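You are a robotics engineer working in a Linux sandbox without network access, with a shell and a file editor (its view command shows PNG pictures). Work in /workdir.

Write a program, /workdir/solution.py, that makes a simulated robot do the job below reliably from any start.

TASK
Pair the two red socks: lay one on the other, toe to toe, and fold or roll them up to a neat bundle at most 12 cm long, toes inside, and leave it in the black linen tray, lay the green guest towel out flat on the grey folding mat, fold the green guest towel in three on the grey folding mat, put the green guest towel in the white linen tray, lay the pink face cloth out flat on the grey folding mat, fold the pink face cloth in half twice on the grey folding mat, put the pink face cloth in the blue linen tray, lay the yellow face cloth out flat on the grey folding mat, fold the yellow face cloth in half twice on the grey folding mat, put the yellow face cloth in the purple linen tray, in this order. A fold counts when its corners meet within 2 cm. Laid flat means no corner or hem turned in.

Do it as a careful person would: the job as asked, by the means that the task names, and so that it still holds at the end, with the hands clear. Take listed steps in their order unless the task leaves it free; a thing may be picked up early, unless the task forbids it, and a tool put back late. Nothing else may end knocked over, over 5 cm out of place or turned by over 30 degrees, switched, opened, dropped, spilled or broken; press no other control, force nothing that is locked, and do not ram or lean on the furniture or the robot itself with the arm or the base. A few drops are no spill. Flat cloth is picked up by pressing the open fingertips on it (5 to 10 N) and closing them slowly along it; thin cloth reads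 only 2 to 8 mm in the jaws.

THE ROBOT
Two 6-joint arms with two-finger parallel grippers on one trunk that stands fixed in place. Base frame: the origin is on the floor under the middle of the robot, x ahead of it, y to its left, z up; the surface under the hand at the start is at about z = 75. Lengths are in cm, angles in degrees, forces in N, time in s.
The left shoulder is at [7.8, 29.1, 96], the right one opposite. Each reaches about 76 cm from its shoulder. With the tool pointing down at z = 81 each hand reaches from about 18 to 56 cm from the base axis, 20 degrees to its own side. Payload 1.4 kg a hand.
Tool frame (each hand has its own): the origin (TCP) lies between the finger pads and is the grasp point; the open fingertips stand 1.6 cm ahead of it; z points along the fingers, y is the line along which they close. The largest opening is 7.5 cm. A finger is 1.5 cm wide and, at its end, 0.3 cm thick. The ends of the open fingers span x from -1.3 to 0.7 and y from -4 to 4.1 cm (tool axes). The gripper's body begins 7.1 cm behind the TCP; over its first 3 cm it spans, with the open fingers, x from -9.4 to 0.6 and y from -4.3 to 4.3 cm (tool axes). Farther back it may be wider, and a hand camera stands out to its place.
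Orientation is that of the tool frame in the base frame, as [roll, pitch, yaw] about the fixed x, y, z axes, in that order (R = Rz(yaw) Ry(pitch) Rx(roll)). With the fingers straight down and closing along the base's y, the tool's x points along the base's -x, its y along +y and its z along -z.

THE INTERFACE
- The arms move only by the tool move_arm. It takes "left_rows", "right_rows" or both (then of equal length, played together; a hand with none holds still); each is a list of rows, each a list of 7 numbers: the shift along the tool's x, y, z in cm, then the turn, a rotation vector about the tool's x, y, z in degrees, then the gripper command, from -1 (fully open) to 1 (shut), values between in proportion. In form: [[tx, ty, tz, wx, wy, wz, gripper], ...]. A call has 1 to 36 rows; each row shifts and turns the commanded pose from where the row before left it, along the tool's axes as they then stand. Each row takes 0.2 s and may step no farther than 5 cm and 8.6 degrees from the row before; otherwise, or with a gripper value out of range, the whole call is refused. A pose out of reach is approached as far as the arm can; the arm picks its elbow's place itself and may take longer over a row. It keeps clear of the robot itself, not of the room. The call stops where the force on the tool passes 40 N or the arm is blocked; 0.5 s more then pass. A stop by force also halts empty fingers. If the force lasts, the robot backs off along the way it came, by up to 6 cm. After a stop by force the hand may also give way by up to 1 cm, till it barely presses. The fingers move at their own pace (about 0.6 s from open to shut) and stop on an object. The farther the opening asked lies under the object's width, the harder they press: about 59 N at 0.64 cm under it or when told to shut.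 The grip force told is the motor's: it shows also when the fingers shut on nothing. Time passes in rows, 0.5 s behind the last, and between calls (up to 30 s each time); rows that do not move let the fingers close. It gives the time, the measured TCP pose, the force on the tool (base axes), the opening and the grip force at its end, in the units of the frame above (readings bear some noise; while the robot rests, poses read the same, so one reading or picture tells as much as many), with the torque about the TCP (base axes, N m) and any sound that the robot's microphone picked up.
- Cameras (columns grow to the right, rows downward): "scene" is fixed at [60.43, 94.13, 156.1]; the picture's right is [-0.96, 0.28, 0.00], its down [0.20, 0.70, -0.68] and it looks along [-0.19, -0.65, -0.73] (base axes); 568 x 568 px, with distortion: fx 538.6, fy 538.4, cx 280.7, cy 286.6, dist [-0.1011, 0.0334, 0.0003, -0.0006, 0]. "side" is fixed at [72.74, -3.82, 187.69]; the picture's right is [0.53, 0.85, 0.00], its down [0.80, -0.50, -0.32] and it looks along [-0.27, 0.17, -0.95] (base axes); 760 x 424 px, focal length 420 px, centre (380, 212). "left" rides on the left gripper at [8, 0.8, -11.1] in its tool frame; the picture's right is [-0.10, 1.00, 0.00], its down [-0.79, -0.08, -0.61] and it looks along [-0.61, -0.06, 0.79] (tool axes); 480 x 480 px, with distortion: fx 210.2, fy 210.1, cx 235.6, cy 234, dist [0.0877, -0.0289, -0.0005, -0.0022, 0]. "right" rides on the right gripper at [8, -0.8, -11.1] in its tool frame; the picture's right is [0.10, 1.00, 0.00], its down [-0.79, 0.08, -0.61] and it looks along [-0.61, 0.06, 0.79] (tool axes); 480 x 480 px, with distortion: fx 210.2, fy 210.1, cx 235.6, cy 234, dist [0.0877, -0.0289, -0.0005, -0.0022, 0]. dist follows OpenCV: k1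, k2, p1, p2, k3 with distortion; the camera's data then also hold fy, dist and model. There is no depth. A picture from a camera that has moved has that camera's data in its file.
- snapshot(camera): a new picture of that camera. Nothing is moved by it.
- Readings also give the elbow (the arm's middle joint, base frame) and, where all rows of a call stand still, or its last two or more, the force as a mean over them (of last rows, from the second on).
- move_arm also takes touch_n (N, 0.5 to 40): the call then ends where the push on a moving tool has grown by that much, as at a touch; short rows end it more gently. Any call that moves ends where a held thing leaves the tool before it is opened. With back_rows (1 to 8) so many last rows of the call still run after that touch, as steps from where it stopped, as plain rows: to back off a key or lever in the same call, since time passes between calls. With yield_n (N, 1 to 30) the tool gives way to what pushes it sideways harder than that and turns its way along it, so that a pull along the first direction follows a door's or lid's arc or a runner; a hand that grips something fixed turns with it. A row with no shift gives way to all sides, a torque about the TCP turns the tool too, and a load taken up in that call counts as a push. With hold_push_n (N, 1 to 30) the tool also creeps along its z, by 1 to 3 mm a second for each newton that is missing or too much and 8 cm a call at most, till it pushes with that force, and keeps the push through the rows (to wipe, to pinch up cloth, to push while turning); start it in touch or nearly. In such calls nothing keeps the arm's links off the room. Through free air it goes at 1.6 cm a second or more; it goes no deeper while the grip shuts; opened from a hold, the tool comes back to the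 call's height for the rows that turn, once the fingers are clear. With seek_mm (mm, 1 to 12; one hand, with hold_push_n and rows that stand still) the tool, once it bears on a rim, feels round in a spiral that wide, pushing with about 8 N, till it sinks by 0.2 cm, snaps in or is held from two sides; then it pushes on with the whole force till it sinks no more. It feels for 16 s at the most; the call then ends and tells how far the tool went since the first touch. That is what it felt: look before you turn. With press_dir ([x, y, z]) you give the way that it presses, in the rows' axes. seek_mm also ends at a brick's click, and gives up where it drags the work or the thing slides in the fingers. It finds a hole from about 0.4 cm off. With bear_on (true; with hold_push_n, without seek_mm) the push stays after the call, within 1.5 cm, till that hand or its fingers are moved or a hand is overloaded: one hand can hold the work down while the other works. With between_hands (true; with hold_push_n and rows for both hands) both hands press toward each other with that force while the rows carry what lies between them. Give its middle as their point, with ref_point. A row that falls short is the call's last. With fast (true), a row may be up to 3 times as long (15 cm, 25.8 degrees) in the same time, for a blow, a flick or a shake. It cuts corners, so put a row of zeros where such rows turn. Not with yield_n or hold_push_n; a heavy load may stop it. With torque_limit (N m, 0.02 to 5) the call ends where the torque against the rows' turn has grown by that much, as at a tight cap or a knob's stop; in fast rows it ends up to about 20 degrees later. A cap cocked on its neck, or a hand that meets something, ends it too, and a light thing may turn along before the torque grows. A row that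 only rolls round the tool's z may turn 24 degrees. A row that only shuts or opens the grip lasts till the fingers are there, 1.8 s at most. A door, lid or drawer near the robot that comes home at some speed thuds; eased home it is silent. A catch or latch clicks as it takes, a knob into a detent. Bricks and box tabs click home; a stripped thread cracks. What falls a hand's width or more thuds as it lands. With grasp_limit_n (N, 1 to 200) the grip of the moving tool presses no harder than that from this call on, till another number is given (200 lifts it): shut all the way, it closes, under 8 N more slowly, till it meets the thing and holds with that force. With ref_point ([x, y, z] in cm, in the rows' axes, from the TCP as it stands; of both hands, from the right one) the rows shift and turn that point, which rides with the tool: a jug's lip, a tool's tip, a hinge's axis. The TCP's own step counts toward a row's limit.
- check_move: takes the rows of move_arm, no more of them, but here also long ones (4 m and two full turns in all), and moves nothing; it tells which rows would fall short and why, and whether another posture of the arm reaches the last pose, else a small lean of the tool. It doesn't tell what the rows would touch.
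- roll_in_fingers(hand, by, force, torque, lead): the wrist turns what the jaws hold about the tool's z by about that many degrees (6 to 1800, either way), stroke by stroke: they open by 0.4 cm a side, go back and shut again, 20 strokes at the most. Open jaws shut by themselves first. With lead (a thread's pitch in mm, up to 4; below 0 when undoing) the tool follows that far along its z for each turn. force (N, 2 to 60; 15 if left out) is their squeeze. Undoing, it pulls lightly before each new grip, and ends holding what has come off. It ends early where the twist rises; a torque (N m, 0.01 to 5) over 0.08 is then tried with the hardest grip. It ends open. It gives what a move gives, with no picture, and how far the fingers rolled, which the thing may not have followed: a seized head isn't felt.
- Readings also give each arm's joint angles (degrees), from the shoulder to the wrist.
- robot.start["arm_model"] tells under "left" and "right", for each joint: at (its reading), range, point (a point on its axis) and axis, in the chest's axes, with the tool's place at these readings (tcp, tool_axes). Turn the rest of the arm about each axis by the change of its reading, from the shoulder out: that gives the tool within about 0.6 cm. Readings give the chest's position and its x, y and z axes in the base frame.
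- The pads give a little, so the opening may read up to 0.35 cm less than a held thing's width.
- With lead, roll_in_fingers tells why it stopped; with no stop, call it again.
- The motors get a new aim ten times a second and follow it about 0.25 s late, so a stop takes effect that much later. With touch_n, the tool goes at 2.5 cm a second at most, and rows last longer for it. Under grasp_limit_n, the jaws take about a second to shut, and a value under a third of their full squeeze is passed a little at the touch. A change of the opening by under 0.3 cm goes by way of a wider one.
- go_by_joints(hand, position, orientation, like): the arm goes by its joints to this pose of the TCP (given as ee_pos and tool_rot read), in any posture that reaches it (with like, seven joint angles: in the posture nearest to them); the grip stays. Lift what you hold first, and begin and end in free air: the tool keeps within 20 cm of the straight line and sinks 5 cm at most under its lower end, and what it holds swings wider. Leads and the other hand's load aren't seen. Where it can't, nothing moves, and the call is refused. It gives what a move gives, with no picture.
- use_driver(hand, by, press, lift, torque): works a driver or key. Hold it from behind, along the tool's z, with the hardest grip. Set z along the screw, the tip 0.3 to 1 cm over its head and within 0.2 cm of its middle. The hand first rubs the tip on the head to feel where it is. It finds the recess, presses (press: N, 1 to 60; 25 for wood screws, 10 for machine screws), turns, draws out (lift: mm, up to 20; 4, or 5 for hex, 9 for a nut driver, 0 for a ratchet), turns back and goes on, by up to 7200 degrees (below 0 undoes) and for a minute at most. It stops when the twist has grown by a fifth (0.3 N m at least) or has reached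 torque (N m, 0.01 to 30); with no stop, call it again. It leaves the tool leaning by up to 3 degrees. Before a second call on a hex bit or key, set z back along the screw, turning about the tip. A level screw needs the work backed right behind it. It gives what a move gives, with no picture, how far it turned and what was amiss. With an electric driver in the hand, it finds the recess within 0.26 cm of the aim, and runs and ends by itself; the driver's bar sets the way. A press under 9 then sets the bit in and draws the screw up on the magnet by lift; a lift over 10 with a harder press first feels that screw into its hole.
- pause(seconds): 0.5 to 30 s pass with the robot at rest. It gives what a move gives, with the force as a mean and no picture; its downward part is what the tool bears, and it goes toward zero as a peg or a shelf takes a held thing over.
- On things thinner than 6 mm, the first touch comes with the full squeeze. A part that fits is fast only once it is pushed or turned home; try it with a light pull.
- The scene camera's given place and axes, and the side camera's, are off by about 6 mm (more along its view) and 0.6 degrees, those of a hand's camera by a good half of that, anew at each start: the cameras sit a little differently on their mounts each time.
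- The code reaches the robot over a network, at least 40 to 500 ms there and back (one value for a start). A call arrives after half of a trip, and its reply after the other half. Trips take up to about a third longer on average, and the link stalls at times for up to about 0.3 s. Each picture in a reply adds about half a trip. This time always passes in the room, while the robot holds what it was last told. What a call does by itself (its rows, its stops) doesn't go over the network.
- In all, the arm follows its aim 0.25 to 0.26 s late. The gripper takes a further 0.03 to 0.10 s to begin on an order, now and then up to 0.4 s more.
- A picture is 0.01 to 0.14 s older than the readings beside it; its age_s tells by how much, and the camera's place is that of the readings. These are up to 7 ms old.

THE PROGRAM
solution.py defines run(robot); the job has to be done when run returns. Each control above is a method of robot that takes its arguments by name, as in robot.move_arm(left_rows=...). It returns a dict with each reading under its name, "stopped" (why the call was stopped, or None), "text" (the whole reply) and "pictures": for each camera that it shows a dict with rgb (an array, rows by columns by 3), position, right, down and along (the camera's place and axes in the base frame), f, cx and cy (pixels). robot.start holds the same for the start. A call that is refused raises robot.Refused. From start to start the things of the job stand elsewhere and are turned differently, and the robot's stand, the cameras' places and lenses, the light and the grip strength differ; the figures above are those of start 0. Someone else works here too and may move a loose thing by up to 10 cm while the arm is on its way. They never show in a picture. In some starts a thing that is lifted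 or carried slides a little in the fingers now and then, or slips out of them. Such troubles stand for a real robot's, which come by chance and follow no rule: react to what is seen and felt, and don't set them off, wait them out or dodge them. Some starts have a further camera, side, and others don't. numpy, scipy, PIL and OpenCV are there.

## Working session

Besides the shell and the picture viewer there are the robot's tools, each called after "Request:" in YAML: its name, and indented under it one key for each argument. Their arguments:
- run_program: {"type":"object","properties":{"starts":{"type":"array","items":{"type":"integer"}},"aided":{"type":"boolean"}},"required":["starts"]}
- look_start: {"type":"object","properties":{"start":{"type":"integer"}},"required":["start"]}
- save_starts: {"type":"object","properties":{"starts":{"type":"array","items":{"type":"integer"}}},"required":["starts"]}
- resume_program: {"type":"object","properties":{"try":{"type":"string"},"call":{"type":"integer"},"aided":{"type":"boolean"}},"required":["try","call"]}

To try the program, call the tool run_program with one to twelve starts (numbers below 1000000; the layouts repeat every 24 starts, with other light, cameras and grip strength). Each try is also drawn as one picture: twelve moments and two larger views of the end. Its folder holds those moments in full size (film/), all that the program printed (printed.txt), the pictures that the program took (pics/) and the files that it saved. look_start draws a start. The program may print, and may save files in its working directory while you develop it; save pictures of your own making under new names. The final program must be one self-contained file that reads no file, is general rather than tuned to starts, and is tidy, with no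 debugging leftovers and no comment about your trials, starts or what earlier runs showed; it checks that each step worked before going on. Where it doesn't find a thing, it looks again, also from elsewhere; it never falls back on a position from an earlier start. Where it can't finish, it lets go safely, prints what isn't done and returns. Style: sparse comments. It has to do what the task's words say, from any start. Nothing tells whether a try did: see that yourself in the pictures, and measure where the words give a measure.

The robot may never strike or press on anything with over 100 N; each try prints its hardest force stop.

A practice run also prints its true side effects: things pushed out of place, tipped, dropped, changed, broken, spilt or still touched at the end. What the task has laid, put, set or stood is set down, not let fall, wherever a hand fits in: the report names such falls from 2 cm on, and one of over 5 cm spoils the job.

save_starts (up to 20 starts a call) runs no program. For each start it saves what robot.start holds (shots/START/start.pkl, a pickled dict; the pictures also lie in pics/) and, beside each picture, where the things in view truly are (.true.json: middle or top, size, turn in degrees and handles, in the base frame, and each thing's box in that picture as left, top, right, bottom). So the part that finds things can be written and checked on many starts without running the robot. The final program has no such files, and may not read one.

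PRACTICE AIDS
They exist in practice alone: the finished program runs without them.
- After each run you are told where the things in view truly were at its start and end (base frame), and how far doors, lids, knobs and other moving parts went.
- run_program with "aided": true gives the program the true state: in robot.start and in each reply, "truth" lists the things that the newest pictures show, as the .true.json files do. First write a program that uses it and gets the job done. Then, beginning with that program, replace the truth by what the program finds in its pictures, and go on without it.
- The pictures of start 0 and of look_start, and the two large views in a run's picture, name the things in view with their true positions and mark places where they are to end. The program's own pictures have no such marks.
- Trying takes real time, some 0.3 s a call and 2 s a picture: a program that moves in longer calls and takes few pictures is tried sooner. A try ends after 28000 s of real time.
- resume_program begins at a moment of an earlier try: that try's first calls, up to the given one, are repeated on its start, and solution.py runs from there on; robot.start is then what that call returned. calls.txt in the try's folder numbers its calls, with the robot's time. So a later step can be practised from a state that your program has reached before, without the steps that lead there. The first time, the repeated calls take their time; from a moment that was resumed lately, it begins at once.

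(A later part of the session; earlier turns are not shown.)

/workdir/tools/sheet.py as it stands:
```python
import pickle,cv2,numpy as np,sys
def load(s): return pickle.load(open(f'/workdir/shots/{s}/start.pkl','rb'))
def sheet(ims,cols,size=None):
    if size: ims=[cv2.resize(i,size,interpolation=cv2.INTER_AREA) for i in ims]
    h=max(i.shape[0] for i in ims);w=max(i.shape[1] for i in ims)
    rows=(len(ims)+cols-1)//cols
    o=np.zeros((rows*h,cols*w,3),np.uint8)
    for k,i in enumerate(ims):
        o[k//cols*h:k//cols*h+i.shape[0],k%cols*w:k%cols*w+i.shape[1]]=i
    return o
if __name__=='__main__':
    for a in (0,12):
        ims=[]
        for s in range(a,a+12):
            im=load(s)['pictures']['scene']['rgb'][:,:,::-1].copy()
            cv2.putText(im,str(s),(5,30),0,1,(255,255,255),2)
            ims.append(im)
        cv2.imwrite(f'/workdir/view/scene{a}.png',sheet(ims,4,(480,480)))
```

```bash
cd /workdir && cat /tmp/seq.py | head -30; python3 /tmp/seq.py 041; for s in 168 173 174; do grep -E "JOB|DONE|ABORT" runs/041_start$s/say.txt | cut -c1-100; done
```

```text
import re,glob,sys
for f in sorted(glob.glob('/workdir/runs/%s*/say.txt'%sys.argv[1])):
    out=[];t0=0;cur=''
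    for l in open(f):
        m=re.match(r'\[#\d+ (\d+)/(\d+)\] (\S+) ?(.*)',l)
        if not m: continue
        t,w,rest=int(m.group(1)),m.group(3),m.group(4)
        if w=='JOB': out.append('\n  '+rest[:5]+':'); t0=t
        elif w=='hold': out.append('2' if 'left' in rest and 'right' in rest else '1')
        elif w=='taut': out.append('(%d)'%float(rest.split()[0]))
        elif w=='PLAN':
            s=rest.split()[0]
            if s in('half','part'): out.append('[%ds]'%(t-t0))
        elif w=='NOTE':
            s=rest.split()[0]
            if s not in('flat',): 
                e=re.search(r'err (\S+)',rest).group(1); out.append(' %s%s'%(s[0] if s[:3]!='mat' else 'r',e[:3])); t0=t
        elif w=='UPSET': out.append(' U ')
        elif w in('FAILED','ABORT'): out.append(' '+w)
    print(f.split('/')[-2],''.join(out))
041_start168 
  socks:
  green:112(42)2(34)2(35)[152s] p1.2 t2.9 U 2(26)2(32)2(32)2(31)12(42)2(33)2(33)2(36)[283s] p1.0 t1.6 U 2(21)12(34)2(33)2(34)[157s] ABORT
041_start169 
  socks:
  green:112(34)2(33)2(36)[159s] U 2(35)[202s] p1.0 t3.5 U 2(43)212(24)2(43)2(34)2(35)11112(33)2(35)2(35)2(34) ABORT
041_start170 
  socks:
  green:112(38)2(34)[114s] p1.1 U 2(36)2(42)2(31)2(34)[143s] p7.0 U 2(43)2(38)2(35)2(35)[144s] p1.3 t4.4 s4.0
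  green:1212 ABORT
041_start171 
  socks: FAILED
  pink :12(30)2(20)[174s] h3.0 U  U 2(20)2(18)2(31)2 U 2(17)2(17) ABORT
041_start172 
  socks:
  green:12(35)2(43)2(34)2(42)12(24)2(32)[257s] p1.0 t2.9 U 2(24)2(35)2(33)2(34)[143s] p1.4 t3.5 s11. U 12 ABORT
041_start173 
  socks:
  green:1212(33)2(32)2(35)2(33)[203s] p1.6 t3.2 s4.5
  green:12(30)11112(25)11111 ABORT
041_start174 
  socks:
  pink :2(18)2(21)[81s] h1.5 q2.7 s3.1
  yello:12(20)2(21)2(21)[146s] h2.2 q2.0 aNon s1.6
  pink :12(18)2(21)2(19)[131s] h1.7 q2.3 aNon ABORT
041_start175 
  socks:
  green:12(43)2(35)2(41)2(38)12(35)2(31)2(35)[301s] p2.4 t2.8 U 2(24)12(34)2(34)22(43)2(33)12(34)2(31)2(34)[328s] p1.6 ABORT
041_start176 
  socks:
  pink :12(30)2(16)2(13)2(17)12(19)[186s] h2.0 q2.2 s2.0
  yello:12(19)[51s] h1.6 q1.6 aNon aNon s2.4
  pink :112(19)2(20)[103s] h1.1 q1.8 aNon s2.6
  yello:112(22) ABORT
041_start177 
  socks:
  pink :12(25)12(20)[142s] h1.7 q2.5 s2.3
  yello:12(28)2(20)[99s] h1.7 q2.9 s3.7 U 12(19)[74s] h1.7 q2.4 s3.0
  pink :12(13)2(17)2(18) ABORT
041_start180 
  socks:
  green:12(34)2(43)2(33)2(43)12(29)2(41)2(33)2(34)[309s] p1.1 t1.6 U 2(24)12(32)2(33)2(43)2(33)2(43)12(43)2(35) ABORT
[#0 0/1] JOB socks
[#18 65/356] DONE socks
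[#18 65/356] JOB green guest towel
[#346 826/3423] ABORT w_of(name,self.robot.snapshot(camera=name)["pictures"][name],**options)
[#0 0/1] JOB socks
[#18 56/310] DONE socks
[#18 56/310] JOB green guest towel
[#161 377/1719] DONE green guest towel
[#161 377/1719] JOB green guest towel
[#296 656/3407] ABORT ution.py",line 572,in play
[#0 0/1] JOB socks
[#18 61/448] DONE socks
[#18 61/448] JOB pink face cloth
[#97 254/1314] DONE pink face cloth
[#97 254/1314] JOB yellow face cloth
[#207 535/2371] DONE yellow face cloth
[#207 535/2371] JOB pink face cloth
[#305 773/3401] ABORT ution.py",line 572,in play
```

```bash
cd /workdir && python3 /tmp/hf.py half 041; python3 /tmp/hf.py part 041; python3 /tmp/hf.py third 041; python3 /tmp/st2.py 041; python3 /tmp/st3.py 041; python3 /tmp/tw2.py 041; python3 /tmp/ts.py 041
```

```text
left 
   no  skew  lean gap | result w s | bottom-quad | top-quad | bottom moved | seen | tip-plan w s z | corner-tip | release | z comb
[[171.0  15.9  32.2   5.1  -3.0   0.2  -0.2   0.4  -0.7   0.1  -0.0  -1.1   1.6  -0.0  -0.2   0.2   1.4  -0.1  -0.2  -7.7  -4.3   0.3   4.0]
 [176.0   9.8  14.5   4.9  -1.4   1.5   0.4   0.3  -0.1   0.2   1.2  -0.6   0.9   0.0  -0.2  -0.0   1.5   0.6  -1.9  -4.2  -0.5   1.9   4.0]
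 [174.0  10.1  14.5   4.8  -1.3   1.8   0.0  -0.1   0.0   0.2   0.5  -0.0   0.4  -0.2   0.2   0.4   1.5   0.4  -1.7  -5.6  -0.6   1.6   4.0]
 [177.0  10.1  14.5   4.9  -0.5   1.7   0.1   0.5  -0.6  -0.4   1.0   0.1   1.2   0.5   0.1   0.4   1.8   0.3  -1.9  -4.6  -0.4   2.0   4.0]
 [176.0   9.8  21.4   5.0  -0.2   1.1   0.1   0.2  -0.4   0.0   0.8  -0.2   0.6  -0.1  -0.0  -0.1   1.6   0.3  -1.5  -3.3  -0.9   2.1   2.6]
 [176.0   9.8  14.5   5.1   0.2   1.6  -0.2  -0.1   0.2  -0.1   0.7  -0.0   0.3  -0.1  -0.1   0.2   1.3   0.5  -2.0  -3.6  -0.5   2.0   2.6]
 [177.0   9.8  21.4   5.6   0.3   1.7   0.3  -0.7  -0.3  -0.7   0.1   0.3   0.5  -0.0   0.1   0.1   1.3   0.5  -2.1  -3.9  -0.6   1.9   4.0]
 [174.0  10.0   8.1   5.1   1.1   1.3   0.0   0.1   0.1   0.2  -2.6  -0.7   0.3   0.2  -0.0  -0.0   1.5   0.5  -1.7  -5.8  -1.5   2.6   4.0]
 [174.0  10.0   8.1   5.0   1.2   1.0  -0.2   0.2  -0.5  -0.3  -0.2   0.2  -0.6   0.2  -0.3  -0.2   1.7   0.6  -2.2  -2.1  -0.4   1.6   2.6]
 [177.0   9.7  21.4  14.4   1.5   0.8  -0.6   0.5  -0.3  -0.3   1.4  -0.7   1.1  -0.5  -0.3  -0.1   1.4   0.2  -1.7  -2.3  -0.9   1.5   4.0]]
[176.0   9.9  14.5   5.0  -0.0   1.4   0.0   0.2  -0.3  -0.1   0.6  -0.1   0.5  -0.0  -0.1   0.1   1.5   0.5  -1.8  -4.1  -0.6   1.9   4.0]
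[ 1.5  0.2  9.6  0.1  1.7  0.4  0.3  0.4  0.4  0.3  0.8  0.5  0.5  0.2  0.2  0.2  0.2  0.2  0.2  1.7  0.3  0.4  0.0]
right 
   no  skew  lean gap | result w s | bottom-quad | top-quad | bottom moved | seen | tip-plan w s z | corner-tip | release | z comb
[[171.0  10.1   4.0  13.4  -2.6  -0.2   0.6  -1.0  -0.6  -0.4   0.0   0.2   0.3  -0.6  -0.3  -0.1   1.5  -0.0   2.3  -5.6  -1.1   0.4   4.0]
 [174.0  10.0   8.1   3.4  -0.1   0.7  -0.1  -0.7  -0.8  -0.4   1.0   0.4   0.6  -0.2  -0.1  -0.1   1.4  -0.3   0.6  -2.5   1.2   0.9   2.6]
 [177.0  10.3   4.0   6.9  -0.1   0.2  -0.4   0.8  -0.3   0.3   0.4  -0.2   0.3  -0.3  -0.1  -0.1   1.4   0.5   1.7  -3.9   1.0   0.9   4.0]
 [177.0   9.9   8.1  11.8   0.1   1.3  -0.0  -0.2  -0.2  -0.5   0.8   0.4   0.6   0.0  -0.3  -0.1   1.5   0.6   1.6  -3.2   1.4   1.2   4.0]
 [176.0  10.2   4.0   4.9   0.2   0.8  -0.1  -0.5  -0.6   0.2   0.2   0.1   0.0  -0.5  -0.1  -0.0   1.4   0.2   1.8  -3.4   0.6   1.8   2.6]
 [174.0  10.0   8.1   3.4   0.2   1.0  -0.6  -0.2  -0.7   0.1   0.5  -0.3   0.1   0.0  -0.1   0.2   1.5   0.1   0.9  -3.0   0.7   0.8   4.0]
 [176.0  10.2   8.1   2.9   0.3   1.1  -0.5  -0.3  -0.5   0.4   0.9   0.5   0.6   0.0  -0.3  -0.1   1.6  -0.1   1.7  -2.7   1.0   1.0   2.6]
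 [176.0  10.2   4.0   6.7   0.4   1.2  -0.2  -0.7  -0.5   0.1   0.7  -0.1   0.5  -0.4  -0.0   0.1   1.5   0.1   1.7  -3.2   0.6   1.6   4.0]
 [174.0   9.9   4.0   6.7   0.6   1.6  -0.4  -0.6  -0.3   0.4   0.6   0.2   0.6   0.1  -0.1  -0.1   1.4   0.3   1.9  -3.2   0.7   2.1   4.0]
 [177.0  10.2   4.0   7.0   0.7   0.6  -0.4   0.1   0.4  -0.2   1.1   0.5   0.6   0.3  -0.0  -0.0   1.4   0.7   1.7  -3.1   0.6   1.6   4.0]]
[176.0  10.1   4.0   6.7   0.2   0.9  -0.3  -0.4  -0.5   0.1   0.6   0.2   0.5  -0.1  -0.1  -0.1   1.4   0.1   1.7  -3.2   0.7   1.1   4.0]
[ 1.5  0.1  0.0  3.8  0.3  0.5  0.3  0.4  0.3  0.5  0.3  0.4  0.1  0.3  0.1  0.1  0.1  0.3  0.1  0.3  0.3  0.6  0.0]
left 
   no  skew  lean gap | result w s | bottom-quad | top-quad | bottom moved | seen | tip-plan w s z | corner-tip | release | z comb
[[170.0   9.7   8.1   4.8  11.4   0.4   0.3  -0.1  -0.8  -0.6  12.4   0.1  -0.6   0.0  -0.2   0.1   1.8   0.5  -1.6  -6.7  -0.8   1.1   2.6]
 [172.0   4.0   8.1   9.0  13.6  -0.7   0.2  -0.7  -0.1  -0.3  11.3  -1.9  -1.7  -1.7  -0.4   0.2   1.6   0.5   0.2  -4.2   0.6   0.9   4.0]
 [170.0   9.8   8.1  11.1  13.7  -0.8   0.7  -0.7  -0.8   0.4  11.0  -1.7  -1.8  -1.9   0.2  -0.0   1.4   1.0  -1.4  -5.6  -2.6   2.5   4.0]
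 [168.0  60.2  14.5   4.2  13.9  -0.3   0.5   0.6  -0.2   0.4   9.8  -0.4  -0.7  -0.2   0.2   0.0   1.8  -0.3   0.0  -4.0   2.5   1.3   4.0]
 [172.0   4.1   4.0   6.2  14.2  -0.4   0.2  -0.6   0.5  -0.9   9.9  -0.9  -1.0  -0.9  -0.2   0.1   1.5   0.6   1.0  -4.1   0.4   1.9   4.0]
 [170.0  36.0  14.5   3.2  14.2   0.6   0.2  -0.6   0.4  -0.9  11.0  -0.9  -1.2  -0.7  -0.1  -0.2   1.3   0.6  -0.4  -4.3   3.1   1.8   4.0]
 [180.0  60.3  14.5   5.7  14.3  -0.6   0.5   1.0  -0.5  -0.4  10.6   0.9  -0.6   1.1   0.2  -0.3   1.6   0.3   0.1  -4.1   2.8   0.9   4.0]
 [175.0   4.0  14.5   5.0  14.4  -1.7   0.0  -0.2   0.1  -0.6  11.5   0.5   0.0   0.0  -0.2   0.1   1.7   0.5   0.8  -4.5   0.3   1.3   2.6]
 [173.0  60.2  14.5   4.2  15.7  -0.1   0.4   0.1  -0.4   0.3  10.4   0.0  -1.3   0.5  -0.1  -0.4   1.6   0.1   0.7  -1.9   1.8   1.2   2.6]
 [169.0  66.2  14.5   4.5  15.8  -0.3  -0.1   0.4  -0.7   0.5   3.2  -0.6   0.0   0.0  -2.0  -0.1   1.5  -0.6  -0.3  -1.3   2.4   2.1   4.0]
 [168.0  59.7  14.5  13.3  16.5  -1.3   0.5   1.3  -0.2   0.4   9.1   1.0  -1.7   1.2  -0.2  -0.1   1.7  -1.1  -0.8  -0.1   3.6   2.1   4.0]
 [175.0  35.8  14.5   3.5  17.4  -0.2  -0.2  -0.4   0.3  -0.5  10.3  -0.8   0.0   0.0   0.1  -0.2   1.6   0.7   0.2  -3.1   1.3   0.9   4.0]]
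[171.0  35.9  14.5   4.9  14.3  -0.3   0.3  -0.2  -0.2  -0.3  10.5  -0.5  -0.9   0.0  -0.1  -0.1   1.6   0.5   0.1  -4.1   1.6   1.3   4.0]
[  3.0  37.3   0.0   1.6   0.9   0.5   0.4   0.8   0.6   0.8   1.0   0.8   0.9   0.9   0.2   0.2   0.1   0.3   0.9   1.0   1.8   0.6   0.0]
right 
   no  skew  lean gap | result w s | bottom-quad | top-quad | bottom moved | seen | tip-plan w s z | corner-tip | release | z comb
[[170.0  66.3   8.1   8.5  12.5  -3.0   0.2  -0.0   0.5  -0.9  12.7   0.1  -0.6   0.0  -0.1  -0.2   1.4  -1.3  -1.2  -3.6   0.9   0.9   2.6]
 [180.0   9.7   8.1  10.1  12.8   0.0  -0.3   0.8  -0.2   0.2  10.4   1.2  -1.3   1.2  -0.1   0.1   1.6   0.5  -1.3  -5.7  -0.7   1.1   4.0]
 [169.0   9.8  21.4   5.3  13.0   0.6  -0.1   0.2   0.1   0.7   3.9  -0.4  -1.8  -0.1  -0.1  -0.1   1.7   1.0  -0.9  -4.9  -1.2   2.0   4.0]
 [172.0  66.0  14.5   5.3  13.2  -0.2   0.7  -0.3  -0.7   0.4  12.2  -1.8   0.0   0.0  -1.7  -1.6   1.5  -1.1   0.4  -2.0  -3.7   0.3   4.0]
 [168.0  15.8  14.5   5.2  13.3   0.3  -0.0   0.3   0.0   0.4  10.5  -0.1  -0.6  -0.2  -0.1   0.6   1.9   0.6  -1.1  -5.1  -1.6   1.5   4.0]
 [173.0   9.8   8.1   6.6  13.5  -0.3  -0.2   1.0  -0.2   0.5  11.3  -0.3  -1.0   0.2  -0.0   0.3   1.4   0.2  -1.4  -4.5  -1.2   1.6   2.6]
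 [168.0  10.3  14.5  10.9  13.7   0.2  -0.0   0.6  -0.1   0.7   9.5   0.0  -2.1   0.3  -0.1  -0.0   1.8   0.3  -0.2  -4.3  -1.6   2.0   4.0]
 [175.0  66.0   8.1   4.7  15.1   1.1   0.1  -0.5  -0.2  -0.8  10.9   0.5   0.0   0.0   0.2   0.0   1.6  -0.4   0.2  -3.9  -1.8   1.6   2.6]
 [172.0  59.9  14.5   3.5  15.6   0.1   0.6  -1.1   0.1  -1.2   9.7  -0.6   0.0   0.0  -1.1  -0.9   1.7   0.8  -0.7  -2.7  -2.7   0.7   4.0]
 [170.0  66.0   8.1   3.7  15.7   0.3   0.1   0.1  -0.8   0.2  11.5  -0.7  -0.9  -0.7   0.1  -0.0   1.5  -0.9  -0.1  -1.4  -1.9   0.9   4.0]
 [175.0  66.2   8.1   5.1  16.5   0.7   0.0  -0.5  -0.8  -0.1  10.4  -0.7   0.0   0.0   0.3  -0.0   1.7  -0.6   0.4  -2.8  -3.4   0.9   4.0]
 [170.0  66.2  14.5   2.7  29.6  -8.6   0.1  -0.6   0.5  -0.9  12.9  -1.1  -0.8  -1.2   0.0   0.2   1.5  13.8  -6.9  -2.1   0.1   0.3   4.0]]
[171.0  62.9  11.3   5.2  13.6   0.1   0.1   0.0  -0.2   0.2  10.7  -0.4  -0.7   0.0  -0.1  -0.0   1.6   0.2  -0.8  -3.8  -1.6   1.0   4.0]
[ 3.0  4.9  4.8  2.1  1.4  0.6  0.2  0.8  0.4  0.6  1.3  0.5  1.0  0.2  0.1  0.2  0.2  1.0  0.9  1.6  0.9  0.8  0.0]
left 
   no  skew  lean gap | result w s | bottom-quad | top-quad | bottom moved | seen | tip-plan w s z | corner-tip | release | z comb
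[[169.0  10.0   8.1  10.0 -11.2   0.0  12.0  -1.9  -0.2   0.9  -3.0   0.1   0.1  -0.2  -0.2  -0.5   2.1  -0.0   1.3  -5.9   0.5   1.3   4.0]
 [168.0   9.9   8.1   5.9 -11.0  -0.3  12.8  -1.3  -0.0   0.4  -1.0  -0.2   0.0   0.0   0.1  -1.0   2.1   0.6   0.7  -4.0   1.2   1.6   2.6]
 [175.0  66.0   8.1   4.6 -10.6   0.1  11.3  -0.1   0.0   0.2  -0.1   0.1  -0.0   0.1   0.0  -0.2   2.1  -0.7  -0.0  -1.7   2.7   2.5   4.0]
 [180.0  10.3   8.1   5.2 -10.6  -0.3 -13.0  -0.3  -0.2   0.1  -1.7   0.9  -0.1  -0.1   0.0  -0.6   2.1   0.7   1.5  -3.4   1.4   2.9   2.6]
 [170.0  69.1  27.3   4.2  -9.5  -0.5 -11.6  -0.6  -0.2   0.0  -2.3   0.1  -0.3   0.1  -0.1  -0.4   1.8  -0.2  -0.1  -2.0   2.3   2.8   4.0]
 [172.0  10.2  27.4   5.9   9.8   0.5   0.1   0.1 -11.9  -0.5   3.5  -0.7  -0.5  -0.4  -0.1   0.1   2.0   7.1   2.9   0.0  -0.0   0.9   2.6]
 [172.0  10.1  27.4   8.8  10.7   0.3   0.3  -0.3 -12.4  -1.0   3.5   0.2  -1.0   0.2   0.2   0.1   2.1   8.0   2.6   0.3  -0.2   0.9   2.6]
 [173.0  65.9  18.0   6.6  11.7   0.7   0.8   0.0 -11.4  -0.4   8.2   0.4  -0.0   0.3   0.2  -0.2   1.8   8.6   3.5   0.2  -0.1   0.8   2.6]
 [168.0  65.9  18.0   5.1  11.8   1.3   0.1   0.3 -11.7  -1.0   3.7   0.4  -0.4   0.4   0.1  -0.2   2.2   8.3   4.0   0.2   0.1   0.6   2.6]]
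[172.0  10.3  18.0   5.9  -9.5   0.1   0.3  -0.3  -0.2   0.0  -0.1   0.1  -0.1   0.1   0.0  -0.2   2.1   0.7   1.5  -1.7   0.5   1.3   2.6]
[  4.4   0.6  13.9   1.2   2.5   0.6  16.2   0.5   0.4   0.6   4.3   0.4   0.2   0.2   0.1   0.4   0.1   2.0   2.1   2.8   1.0   0.7   0.0]
right 
   no  skew  lean gap | result w s | bottom-quad | top-quad | bottom moved | seen | tip-plan w s z | corner-tip | release | z comb
[[175.0  10.0  14.5   5.2 -11.3  -0.3  10.5   1.2   0.0  -0.2   0.8   0.2   0.3   0.8   0.1  -0.0   2.2   0.7  -1.4  -4.0  -0.8   3.1   4.0]
 [168.0  66.1  21.4   3.3 -11.2   0.1  12.0   0.2  -0.4  -0.2   0.4  -0.2   0.3  -0.5   0.1   0.7   2.1  -0.4  -0.1  -3.0  -2.6   1.9   2.6]
 [180.0  74.7  21.4   3.6 -10.5   0.3  11.9   0.5  -0.4  -0.7   0.2   0.3   0.1  -0.5   0.0   0.6   2.0  -1.2   0.6  -1.5  -2.3   2.0   2.6]
 [169.0  66.0  21.4   3.5 -10.2   2.9  11.9  -0.3   0.1   0.1  -0.5   0.2   0.4  -0.2   0.1   0.7   2.3  -1.4   0.3  -1.3  -0.3   2.1   4.0]
 [170.0   9.9  21.4   4.5  -9.4  -2.6 -12.8   2.0  -0.2  -0.8  -1.3  -0.5   0.3  -0.1   0.1   0.8   2.1   0.6  -1.5  -3.4  -0.9   2.6   4.0]
 [173.0  10.1  27.4   5.8  10.3   0.6   0.2  -0.2 -12.1   0.7   7.0  -0.1  -1.4   0.4   0.0  -0.2   2.2   7.5  -2.5   0.1  -0.1   0.9   2.6]
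 [168.0  10.1  32.1   5.7  10.7   1.1   0.2  -0.3 -12.1   0.9   3.3   0.2  -1.1  -0.0  -0.2  -0.2   2.2   8.4  -1.6   0.3   0.1   0.9   2.6]
 [172.0  53.8  19.3  13.0  12.1   0.6   0.1  -0.7 -11.6   0.4   5.2  -0.6   0.9  -0.6   0.1   0.0   1.9   9.3  -2.6   0.1  -0.0   1.0   2.6]
 [172.0  53.9  19.3   5.3  12.5   0.0   0.8  -0.7 -12.1   0.6   3.0   0.1  -0.9  -0.1   0.2  -0.1   1.9   8.7  -2.7   1.2  -0.3   1.7   2.6]]
[172.0  53.8  21.4   5.2  -9.4   0.3   0.8  -0.2  -0.4   0.1   0.8   0.1   0.3  -0.1   0.1   0.0   2.1   0.7  -1.5  -1.3  -0.3   1.9   2.6]
[  4.4  31.0   3.1   1.0   2.8   0.5  14.3   0.7   0.8   0.7   3.1   0.3   0.2   0.4   0.1   0.4   0.2   3.0   1.6   2.4   0.6   1.0   0.0]

171 k 28 tuck 1.1 sh 0.8 | L2-L1 [-2.6 -0.2] L3-L4 [-3.0  0.2]
174 k 15 tuck 1.1 sh 0.8 | L2-L1 [-0.1  0.7] L3-L4 [ 1.2  1.0]
      quarter  in2.7 wi0.6 pa0.5      gap 0.52 L2 [-0.2  0.7] L3 [ 1.0  2.1] L4 [-0.9  0.2] z [ 0.3  0.8  1.8  2.6] err 2.7
      stowed   sb4.3 hd15.0 ru4.0 op2.8 gap 2.31 L2 [ 1.3  0.2] L3 [ 2.5  1.2] L4 [ 0.5 -1.2] z [ 0.7  1.2  2.1  2.8] err 3.1
174 k 48 tuck 1.1 sh 0.8 | L2-L1 [ 0.6  1.6] L3-L4 [-1.3  1.8]
      quarter  in2.7 wi0.6 pa0.5      gap 0.92 L2 [ 0.2  1.8] L3 [ 0.4  2.0] L4 [ 0.8  0.9] z [ 0.4  0.9  1.4  2.3] err 2.0
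      stowed   sb4.3 hd15.0 ru4.0 op2.8 gap 1.89 L2 [ 0.4  0.5] L3 [ 0.9  0.5] L4 [ 0.8 -1.1] z [ 0.8  2.2  2.8  2.7] err 1.6
174 k 84 tuck 1.1 sh 0.8 | L2-L1 [ 0.2  1.0] L3-L4 [ 1.1  1.3]
      quarter  in2.7 wi0.6 pa0.5      gap 0.63 L2 [ 0.2  0.8] L3 [-0.3  1.2] L4 [-0.7 -1.1] z [ 0.3  0.8  1.2  2.4] err 2.3
176 k 28 tuck 1.1 sh 0.8 | L2-L1 [ 0.4  1.2] L3-L4 [-1.4  1.5]
      quarter  in2.7 wi0.6 pa0.5      gap 0.59 L2 [ 0.2  1.0] L3 [-1.8  1.3] L4 [-0.5  0.6] z [ 0.3  0.8  1.0  1.9] err 2.2
      stowed   sb4.3 hd4.0 ru4.0 op2.8 gap 1.06 L2 [ 0.8  1.1] L3 [-0.8  1.0] L4 [-0.5 -0.5] z [ 0.4  2.0  2.3  2.3] err 2.1
176 k 55 tuck 1.1 sh 0.8 | L2-L1 [ 0.3  1.1] L3-L4 [ 0.2  1.6]
      quarter  in2.7 wi0.6 pa0.5      gap 1.27 L2 [ 0.3  1.1] L3 [-0.7  1.5] L4 [-0.8  0.4] z [ 0.3  0.8  1.0  1.8] err 1.6
      stowed   sb4.3 hd4.0 ru4.0 op2.8 gap 0.97 L2 [ 0.3  0.7] L3 [ 0.3  1.3] L4 [-0.5 -1.0] z [ 0.4  1.0  1.9  2.2] err 2.4
176 k 93 tuck 1.1 sh 0.8 | L2-L1 [ 0.2  0.8] L3-L4 [-0.2  1.1]
      quarter  in2.7 wi0.6 pa0.5      gap 0.61 L2 [-0.0  0.8] L3 [-0.9  1.6] L4 [-0.9 -0.2] z [ 0.3  0.7  0.8  1.9] err 1.8
      stowed   sb4.3 hd15.0 ru4.0 op2.8 gap 1.12 L2 [ 0.2  1.3] L3 [ 0.0  1.4] L4 [-0.3 -1.2] z [ 0.4  1.5  2.8  2.2] err 2.6
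177 k 22 tuck 1.1 sh 0.8 | L2-L1 [ 0.1  1.3] L3-L4 [-0.5  1.7]
      quarter  in2.7 wi0.6 pa0.5      gap 0.58 L2 [-0.0  1.6] L3 [-1.7  2.0] L4 [-2.2  1.1] z [ 0.3  0.6  0.4  1.3] err 2.6
      stowed   sb4.3 hd15.0 ru4.0 op2.8 gap 1.35 L2 [ 1.3  1.2] L3 [-0.3  1.4] L4 [-0.9  0.3] z [ 0.4  3.1  3.3  2.9] err 2.4
177 k 52 tuck 1.1 sh 0.8 | L2-L1 [-0.1  0.2] L3-L4 [ 1.5  0.8]
      quarter  in2.7 wi0.6 pa0.5      gap 0.66 L2 [-0.1  0.3] L3 [ 0.5  0.9] L4 [-1.6 -1.1] z [ 0.3  0.9  1.5  2.0] err 2.9
      stowed   sb4.3 hd15.0 ru4.0 op2.8 gap 1.74 L2 [ 0.9  0.3] L3 [ 0.7 -0.8] L4 [-1.8 -2.3] z [ 2.5  3.8  3.3  2.1] err 3.7
177 k 79 tuck 1.1 sh 0.8 | L2-L1 [ 0.7  0.6] L3-L4 [ 0.3  1.7]
      quarter  in2.7 wi0.6 pa0.5      gap 0.53 L2 [ 0.6  0.6] L3 [ 0.1 -0.1] L4 [-1.1 -1.2] z [ 0.4  1.1  1.5  1.9] err 2.5
      stowed   sb4.3 hd4.0 ru4.0 op2.8 gap 1.34 L2 [ 0.6  0.1] L3 [ 0.1 -0.8] L4 [-1.3 -2.4] z [ 0.4  2.8  1.8  1.8] err 3.1174 sto b4.3 h15 r4.0 o2.8 gap 2.3 [ 0.0 -0.0  0.0] [ 0.0 -0.0 -0.2] [-1.7 -3.7 -4.7] [-0.5 -0.8 -1.2] [-0.5 -0.9 -1.4] L1 moved [ 0.1  0.3  0.2] hang 11.9
174 sto b4.3 h15 r4.0 o2.8 gap 1.9 [ 0.0  0.1  0.1] [ 0.0  0.1 -0.2] [-1.2 -2.2 -3.5] [-1.3 -1.5 -1.9] [-1.3 -1.5 -2.0] L1 moved [-0.0  0.8 -0.0] hang 11.1
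176 sto b4.3 h4 r4.0 o2.8 gap 1.1 [ 0.0 -0.0  0.0] [ 0.1 -0.0 -0.1] [-0.7 -1.9 -3.3] [ 0.1 -0.4 -1.1] [ 0.1 -0.4 -1.1] L1 moved [ 0.0  0.1 -0.0] hang 11.7
176 sto b4.3 h4 r4.0 o2.8 gap 1.0 [ 0.0  0.0 -0.0] [ 0.1  0.1 -0.0] [-1.1 -1.4 -3.0] [-0.4 -0.2 -1.4] [-0.4 -0.2 -1.4] L1 moved [ 0.0  0.2  0.0] hang 11.6
176 sto b4.3 h15 r4.0 o2.8 gap 1.1 [ 0.1  0.0  0.0] [ 0.1  0.0  0.0] [-0.8 -1.3 -3.0] [ 0.4 -0.2 -1.0] [ 0.5 -0.2 -1.0] L1 moved [ 0.0  0.2 -0.0] hang 11.7
177 sto b4.3 h15 r4.0 o2.8 gap 1.4 [ 0.0  0.0  0.0] [ 0.0  0.0 -0.1] [-0.6 -1.6 -2.8] [-0.4 -0.6 -1.0] [-0.4 -0.7 -1.1] L1 moved [ 0.0  0.0  0.0] hang 11.3
177 sto b4.3 h15 r4.0 o2.8 gap 1.7 [ 0.0  0.0  0.0] [-0.1 -0.3 -0.3] [-0.5 -2.9 -3.2] [ 0.1 -1.7 -1.4] [-0.0 -1.7 -1.2] L1 moved [ 0.0  0.1  0.0] hang 13.3
177 sto b4.3 h4 r4.0 o2.8 gap 1.3 [ 0.0  0.0  0.0] [ 0.1  0.1 -0.2] [-0.4 -2.2 -3.1] [-0.4 -0.7 -1.1] [-0.5 -0.7 -1.2] L1 moved [ 0.0  0.0  0.1] hang 13.1
[[ 0.0  0.0  0.0]
 [ 0.0  0.0 -0.1]
 [-0.9 -2.2 -3.3]
 [-0.3 -0.8 -1.3]
 [-0.3 -0.8 -1.3]]
[[ 0.0  0.0  0.0]
 [ 0.1  0.1  0.1]
 [ 0.4  0.8  0.6]
 [ 0.5  0.5  0.3]
 [ 0.5  0.5  0.3]]
run no far | z0 flap rest clear cr1moved pushed z1 | dA dB |A| |B|
[[ 41.0 175.0   0.0   0.9  11.3  16.5   2.0   0.3  -0.1   0.9   2.1   0.3   2.1   0.3]
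 [ 41.0 180.0   0.0   0.9  11.9  14.3   1.7   0.3   0.2   1.0   1.5   1.3   1.5   1.6]
 [ 41.0 170.0   0.0   1.1  13.3  11.4  -1.2  -0.3  -2.3   2.3   1.1   1.7   1.2   1.9]
 [ 41.0 168.0   0.0   1.3  12.0  13.9   1.6   0.3   0.4   1.1   1.3   0.8   1.6   1.1]
 [ 41.0 169.0   0.0   2.1  11.9  15.8   1.6  -0.4  -0.5   1.9   2.1   1.6   2.3   3.5]]
[[ 41.0 175.0   1.0   0.9  10.5  17.4   3.2  -0.6   0.8   0.9   2.4   0.7   2.8   1.4]
 [ 41.0 170.0   1.0   0.9  12.4  12.5   0.7   0.8  -1.3   2.4   2.0   0.9   4.4   1.3]
 [ 41.0 180.0   1.0   1.1  13.5  12.8  -0.8  -0.2  -1.7   1.1   0.9   1.5   1.3   1.6]
 [ 41.0 168.0   1.0   1.5  12.8  13.3   0.2   0.1  -1.0   2.5   1.3   0.6   1.6   0.9]
 [ 41.0 169.0   1.0   2.0  12.0  13.0  -0.5  -1.3  -3.0   2.0   2.5  -0.9   2.8   1.3]]
041 170 sto r {'sbite': 4.3, 'sdip': 13.0, 'hdip': 4.0, 'run': 4.0, 'open': 2.8} err 4.1
   before [ 4.2  1.6  2.4] [ 0.9  1.0  2.6] [ 0.3  1.2  2.3] [ 0.9  1.7  2.8]
   after  [ 3.9  1.1  2.1] [ 1.0  0.9  2.2] [ 0.9  1.7  4.6] [-0.9  3.7  2.2] [ 27.4  15.4]
041 173 sto l {'sbite': 4.3, 'sdip': 13.0, 'hdip': 4.0, 'run': 4.0, 'open': 2.8} err 4.5
   before [ 0.1  0.1  0.8] [-0.2  2.4  0.8] [-0.5 -0.1  0.3] [ 1.4  2.9  0.9]
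   after  [ 0.9 -0.0  0.4] [-0.3  1.4  0.9] [ 0.3  2.5  0.4] [ 1.1  4.4  1.0] [ 27.3  16.4]
```

```bash
cd /workdir && cat /tmp/fl.py; python3 /tmp/fl.py towel 041 | head -90
```

```text
import sys,glob,json,re
sys.path.insert(0,'/workdir/tools')
from vs import *
ims=[]
for p in sys.argv[2:]:
  for run in sorted(glob.glob('/workdir/runs/%s_start*'%p)):
    R=[json.loads(l) for l in open(run+'/res.jsonl')]
    L=open(run+'/say.txt').read().split('\n')
    ta=[(int(re.match(r'\[#(\d+)',l).group(1)),float(l.split()[3])) for l in L if ' taut ' in l]
    for r in R:
        if r['what']=='flat' and sys.argv[1] in r['name']:
            t=[x for x in ta if 0<r['n']-x[0]<8]
            if t and (t[-1][1]>32 and t[-1][1]<36.5 if 'towel' in r['name'] else 17.5<t[-1][1]<22):
                f=glob.glob(run+'/v/%03d_*.pkl'%r['k'])[0]; im=pic(f,200,25); q=np.array(r['quad'])
                cv2.putText(im,'%.0f m%.1f o%.1f %s'%(t[-1][1],r['misfit'],G['off_square'](q,(39.3,25.2) if 'towel' in r['name'] else (24.5,24.5)),r['open']),(2,194),0,0.45,(255,255,255),1); ims.append(im)
print(len(ims)); cv2.imwrite('/workdir/view/a.png',sheet(ims[:48],8))
48
```

```bash
cd /workdir && grep -vE "cand|close|down|shut|drift|TRACK" runs/041_start173/say.txt | cut -c1-210 | sed -n 1,200p | tail -62; grep -B12 -A3 FAILED runs/041_start171/say.txt | cut -c1-250 | head -40
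```

```text
[#48 126/590] hold left [26.0,21.2] 140.55 -35.55 right [32.5,-7.4] 204.66 20.34
[#55 146/720] taut 33.36 0.37 0.46
[#61 161/773] NOTE flat None [25.5,38.3,24.2,38.7] misfit 7.61 off 1.05 err None 0.85 78.7 [[43.3,2.6,75.6],[26.1,-1.0,76.6],[25.8,35.5,75.9],[51.3,36.7,75.6]]
[#61 161/774] hold left [28.4,33.7] 142.63 -17.63 right [28.7,0.2] 230.12 14.88
[#68 180/854] taut 32.63 0.36 0.53
[#74 192/901] NOTE flat None [36.2,24.9,39.0,25.4] misfit 1.47 off 3.06 err None 0.94 77.9 [[47.6,-3.6,75.6],[23.3,0.1,76.0],[24.2,34.9,75.9],[49.7,35.6,75.6]]
[#74 192/901] hold left [47.8,33.3] 387.99 -102.99 right [46.0,-1.1] 301.02 113.98
[#81 211/981] taut 35.57 0.47 0.32
[#87 225/1036] NOTE flat None [39.2,25.2,39.8,25.5] misfit 1.44 off 0.83 err None 1.0 77.2 [[25.5,-2.3,76.0],[50.8,-1.8,76.0],[48.7,36.8,75.6],[25.7,36.4,76.9]]
[#87 225/1036] hold left [48.2,35.7] 28.54 -113.54 right [48.7,0.1] 275.0 100.0
[#94 244/1128] taut 33.76 0.43 0.55
[#100 259/1184] NOTE flat None [25.6,38.7,24.8,39.5] misfit 0.85 off 0.64 err None 0.99 77.2 [[49.7,-3.2,75.6],[25.1,-2.7,77.2],[23.6,35.1,76.6],[48.3,36.3,75.6]]
[#100 259/1189] PLAN part 2.67 ['left','right'] [-0.0,-1.0] {'short': 2.2}
[#110 284/1301] over [0.4,0.0,0.3] [0.1,0.9,-0.6] 0.31 [-0.3,0.0,0.1] [0.4,0.0,0.9] 0.48
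[#117 296/1344] NOTE part True [24.8,27.9,26.4,25.7] misfit 0.75 off 1.65 err 1.6 0.69 77.4 [[48.7,11.5,76.9],[23.4,9.0,76.5],[23.5,24.7,76.6],[48.5,25.0,75.6]]
[#121 301/1362] PLAN third 3.44 ['left','right'] [0.1,-1.0] {'short': 0.4}
[#131 325/1481] over [0.2,-0.2,-0.0] [0.1,-0.4,0.5] 0.61 [0.2,-0.0,0.4] [-1.4,-2.4,2.2] 0.57
[#138 337/1525] NOTE third True [25.0,14.2,26.6,13.4] misfit 0.8 off 1.37 err 3.2 0.37 77.5 [[49.2,7.7,76.2],[23.8,4.8,76.1],[23.7,16.5,76.1],[49.1,18.0,75.6]]
[#144 346/1541] tray white True [34.0,48.4] -1.0 [0.8,0.2]
[#144 346/1541] PLAN stow 2.35 ['left'] [-1.0,0.1] {'sbite': 4.3,'sdip': 13.0,'ahead': 0.3,'hdip': 4.0}
[#144 346/1541] handle -187.63 13.0 -5.06
[#152 362/1641] recheck True [-0.2,-0.8] [0.5,-0.6]
[#153 368/1676] in [0.4,0.1,0.3] [0.6,1.3,2.6] 1.31
[#157 373/1708] NOTE stowed False [12.6,26.1,15.4,26.4] misfit 0.29 off 2.31 err 4.54 0.36 78.7 [[47.2,45.2,76.3],[21.7,43.3,76.2],[22.6,54.4,75.7],[47.6,53.7,75.7]]
[#157 373/1708] placed -1.39 -0.04 -0.57
[#161 377/1719] DONE green guest towel
[#161 377/1719] JOB green guest towel
[#164 380/1726] NOTE flat None [26.9,12.8,26.5,15.6] misfit 0.4 off 12.77 err None 0.36 78.7 [[47.2,45.2,76.3],[21.7,43.3,76.2],[22.6,54.4,75.7],[47.6,53.7,75.7]]
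[#164 380/1727] hold left [26.5,43.4] -194.92 0.0
[#175 408/1875] NOTE flat None [16.7,28.1,12.1,28.1] misfit 6.37 off 13.1 err None 0.34 81.3 [[33.1,16.0,76.7],[39.0,-5.1,77.6],[47.1,6.3,76.6],[31.7,20.4,76.9]]
[#175 408/1875] hold left [34.0,18.2] 111.98 13.02 right [47.5,-2.2] 300.01 74.99
[#182 429/2009] taut 30.04 0.28 0.5
[#193 450/2151] NOTE flat None [35.5,17.7,31.5,18.8] misfit 8.74 off 7.78 err None 0.14 103.6 [[46.5,-16.3,78.8],[44.9,-23.7,96.4],[46.6,-26.5,74.4],[48.2,-25.6,65.2]]
[#193 450/2152] hold right [50.4,-15.3] 141.59 0.0
[#201 462/2235] NOTE flat None [12.1,27.1,12.2,28.4] misfit 5.59 off 13.14 err None 0.22 100.2 [[16.7,-12.0,76.2],[13.2,-17.1,91.2],[23.1,-17.2,75.7],[26.1,-29.8,66.5]]
[#201 462/2235] hold right [24.6,-24.4] 319.9 0.0
[#215 496/2458] NOTE flat None [29.3,15.3,27.7,15.1] misfit 7.95 off 11.58 err None 0.14 100.2 [[40.8,-26.5,75.7],[43.9,-22.5,92.4],[45.1,-26.5,70.8],[44.7,-34.6,61.3]]
[#215 496/2458] hold right [61.7,-24.0] 306.93 0.0
[#223 509/2530] NOTE flat None [30.9,11.4,34.4,12.1] misfit 2.93 off 13.84 err None 0.14 96.2 [[22.8,-42.0,71.2],[22.9,-40.0,88.3],[28.1,-43.5,67.7],[19.8,-52.8,57.5]]
[#223 509/2530] hold right [49.8,-4.8] 99.84 0.0
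[#229 520/2591] NOTE flat None [34.5,22.7,38.2,23.0] misfit 10.98 off 4.78 err None 0.35 96.1 [[37.1,-6.8,75.6],[44.6,-0.1,88.7],[41.9,-21.5,75.3],[43.9,-27.3,67.4]]
[#229 520/2591] hold left [39.3,-8.0] 145.25 -30.25 right [59.4,-15.0] 321.86 -106.86
[#236 541/2740] taut 25.01 0.29 0.27
[#238 547/2774]    ! right hand out of reach: row 1 (row 1: the arm can't take that pose from this posture; short by 0.0 cm and 4.0 degrees)
[#248 562/2853] NOTE flat None [32.5,8.7,31.0,10.8] misfit 3.0 off 16.5 err None 0.14 102.5 [[50.7,-18.9,78.1],[47.1,-21.2,94.0],[49.2,-26.3,73.0],[49.9,-29.5,63.6]]
[#248 562/2853] hold right [48.3,-23.7] 143.47 0.0
[#256 574/2921] NOTE flat None [14.3,22.6,12.4,24.8] misfit 6.09 off 16.74 err None 0.24 95.3 [[21.8,-18.6,75.3],[10.9,-22.9,86.8],[23.5,-26.7,71.9],[24.9,-26.6,62.7]]
[#256 574/2922] hold right [24.9,-24.7] 322.7 0.0
[#264 585/2982] NOTE flat None [15.2,55.3,15.2,55.3] misfit 9.77 off 15.98 err None 0.22 101.7 [[16.8,0.3,77.3],[8.5,3.7,92.8],[13.6,-4.9,75.0],[20.7,-18.9,75.4]]
[#264 585/2983] hold right [20.1,-6.1] 305.39 0.0
[#280 619/3199] NOTE flat None [42.8,17.0,36.9,19.7] misfit 8.93 off 8.17 err None 0.24 102.5 [[47.3,-13.5,78.1],[48.9,-7.6,94.7],[46.7,-18.9,75.3],[51.4,-29.0,67.4]]
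[#280 619/3199] hold right [65.5,-20.1] 288.18 0.0
[#293 651/3377] NOTE flat None [29.2,16.9,34.1,17.6] misfit 11.62 off 10.15 err None 0.14 99.8 [[39.6,-27.9,75.3],[42.4,-18.0,92.5],[45.2,-25.8,70.9],[39.8,-30.9,61.5]]
[#293 651/3377] hold right [58.8,-14.8] 304.44 0.0
[#296 656/3407] ABORT ution.py",line 572,in play
    self.now = self.robot.move_arm(**rows,**options)
               ~~~~~~~~~~~~~~~~~~~^^^^^^^^^^^^^^^^^^^
  File "solution.py",line 1863,in call
    if time.time()-self.t0>self.cap: raise TimeUp()
                                     ^^^^^^^^^^^^^^
<run_path>.TimeUp

[#12 37/167] close right [-0.3,-0.3] 0.0 yaw/lean -14.2 0.0
[#13 39/172] down [40.7,-32.1,76.0] [0.3,0.0,-0.3]
[#14 45/216] shut [40.8,-31.4,75.5] [0.6,1.2,5.2] 0.23 11.8
[#15 46/229]    ! stopped in row 4 (right hand): the held thing left the tool; the commanded pose is now the measured one
[#21 64/263] close right [-0.1,-0.1] 0.009999999776482582 yaw/lean -12.73 0.0
[#22 67/270] down [38.5,-32.7,76.1] [-1.6,-0.7,0.1]
[#23 72/316] shut [38.6,-31.9,75.6] [0.7,1.2,5.0] 0.27 13.9
[#24 74/335]    ! stopped in row 5 (right hand): the held thing left the tool; the commanded pose is now the measured one
[#30 94/371] close right [0.0,-0.1] 0.0 yaw/lean -20.88 0.0
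[#31 96/375] down [38.6,-33.9,76.4] [-1.1,-0.2,0.6]
[#32 101/404] shut [38.8,-33.2,75.6] [0.6,0.8,4.4] 0.36 6.3
[#33 103/424]    ! stopped in row 4 (right hand): the force on the tool passed its limit at 62 N (the readings are from after the stop); the commanded pose is now the measured one
[#33 103/424] FAILED Traceback (most recent call last):
  File "solution.py",line 1982,in run
    try: tap.say('JOB',name); job(); tap.say('DONE',name)
                              ~~~^^
```

```bash
cd /workdir && export OMP_NUM_THREADS=1 && cp view/a.png view/b.png && ls runs/041_start173/v | sed -n 55,100p | tr '\n' ' '; sed -n '/#175 408/,/#201 462/p' runs/041_start173/say.txt | cut -c1-200; cat tools/vs.py | head -40
```

```text
055_close.pkl 056_green.pkl 057_close.pkl 058_green.pkl 059_close.pkl 060_green.pkl 061_close.pkl 062_close.pkl 063_green.pkl 064_close.pkl 065_green.pkl 066_close.pkl 067_green.pkl 068_close.pkl 069_green.pkl 070_close.pkl 071_green.pkl 072_close.pkl [#175 408/1875] NOTE flat None [16.7,28.1,12.1,28.1] misfit 6.37 off 13.1 err None 0.34 81.3 [[33.1,16.0,76.7],[39.0,-5.1,77.6],[47.1,6.3,76.6],[31.7,20.4,76.9]]
[#175 408/1875]    cand [(0.38,1.5),(0.91,10.1),(0.21,0.2),(0.26,11.4),(0.69,1.3)]
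[#175 408/1875] hold left [34.0,18.2] 111.98 13.02 right [47.5,-2.2] 300.01 74.99
[#177 412/1889] close left [-0.1,0.0] 0.009999999776482582 yaw/lean 21.98 4.0
[#178 412/1891] close right [0.4,0.4] 0.029999999329447746 yaw/lean 30.01 27.27
[#179 416/1913] down [33.7,18.7,75.9] [1.2,-0.8,11.0] [48.6,-2.7,75.8] [-0.8,0.1,5.9]
[#180 421/1954] shut [34.1,17.8,76.3] [0.1,-0.4,4.0] 0.28 11.3 [47.9,-1.6,76.0] [-0.9,-1.0,5.0] 0.85 10.3
[#182 429/2009] taut 30.04 0.28 0.5
[#193 450/2151] NOTE flat None [35.5,17.7,31.5,18.8] misfit 8.74 off 7.78 err None 0.14 103.6 [[46.5,-16.3,78.8],[44.9,-23.7,96.4],[46.6,-26.5,74.4],[48.2,-25.6,65.2]]
[#193 450/2151]    cand [(0.65,9.6),(0.71,17.9),(0.96,19.6),(0.94,2.6),(0.92,4.2),(0.43,6.5),(0.38,12.4)]
[#193 450/2152] hold right [50.4,-15.3] 141.59 0.0
[#195 453/2179] close right [-3.0,3.0] 0.33000001311302185 yaw/lean 51.59 8.06
[#201 462/2235] NOTE flat None [12.1,27.1,12.2,28.4] misfit 5.59 off 13.14 err None 0.22 100.2 [[16.7,-12.0,76.2],[13.2,-17.1,91.2],[23.1,-17.2,75.7],[26.1,-29.8,66.5]]
"""vs.py COLS SIZE globs...: sheet of kept views; TOP=half (cm) draws them from above around the outline"""
import pickle,glob,sys,cv2,numpy as np,os
sys.path.insert(0,'/workdir/tools')
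from sheet import sheet
G={}
exec(''.join(open(f'/workdir/src/{n}.py').read()+'\n' for n in 'a_base b_view c_world d_rig e_see'.split()),G)
def lv(f): return pickle.load(open(f,'rb'))
def mkview(d):
    v=G['View'](d['name'],dict(rgb=d['rgb'],position=d['pos'],right=d['R'][:,0],down=d['R'][:,1],along=d['R'][:,2],f=d['K'][0,0],fy=d['K'][1,1],cx=d['K'][0,2],cy=d['K'][1,2],dist=d['dist']))
    v.free=np.unpackbits(d['free'])[:v.free.size].reshape(v.free.shape).astype(np.float32)
    c=d.get('cast')
    if c is not None and len(c)==3: v.ch-=c
    else: v.balance(np.r_[c if c is not None else (0,0),4.4],G['raised'](np.mgrid[18:66:1.5,-45:45:1.5].reshape(2,-1).T,75.3))
    return v
def top(views,centre,half,size,z=75.7):
    g=np.indices((size,size)).transpose(1,2,0)*(2*half/(size-1)); grid=G['raised'](centre+half-g,z)
    out=np.zeros((size,size,3),np.uint8); best=np.zeros((size,size))
    for v in views:
        uv=v.project(grid); w=(G['sample'](np.ones_like(v.free),uv)>0.99)*(0.01+(G['sample'](v.free,uv)>0.99))*(v.K[0,0]*(v.pos[2]-z)/((grid-v.pos)**2).sum(-1))
        im=cv2.remap(v.rgb,uv.astype(np.float32),None,cv2.INTER_CUBIC); m=w>best; out[m]=im[m][:,::-1]; best=np.maximum(best,w)
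    return out,lambda p:tuple(np.round((centre+half-np.array(p)[:2])[::-1]*(size-1)/(2*half)).astype(int).tolist())
def pic(f,size=None,half=None):
    d=lv(f)
    if half and d['pts']:
        P=np.concatenate(d['pts']); c=(P.max(0)+P.min(0))/2
        im,px=top([mkview(v) for v in d['views']],c,half,size)
        if os.environ.get('GAM'): im=(255*(im/255.)**0.6).astype(np.uint8)
        col=os.path.basename(f)[4:-4]
        if 'grey folding mat' in d['T'] and not os.environ.get('PLAIN'):
            off=d['mat'][:2]-np.array(d['T']['grey folding mat']['top'][:2])
            for n,t in d['T'].items():
                if n.startswith(col) and 'own_corners' in t:
                    for k,p in enumerate(t['own_corners']): cv2.circle(im,px(np.array(p[:2])+off),3,[(255,0,0),(0,0,0),(255,255,255),(255,0,255)][k],1)
    else:
        im=d['views'][0]['rgb'][:,:,::-1].copy()
        if d['views'][0]['name']!='scene': im=im[::-1,::-1].copy()
        if size: im=cv2.resize(im,(size,size),interpolation=cv2.INTER_AREA)
    cv2.putText(im,f.split('/')[-3].split('_start')[-1]+' '+os.path.basename(f)[:-4]+' #%d'%d['n'],(4,14),0,0.45,(0,255,255),1)
    return im
if __name__=='__main__':
```

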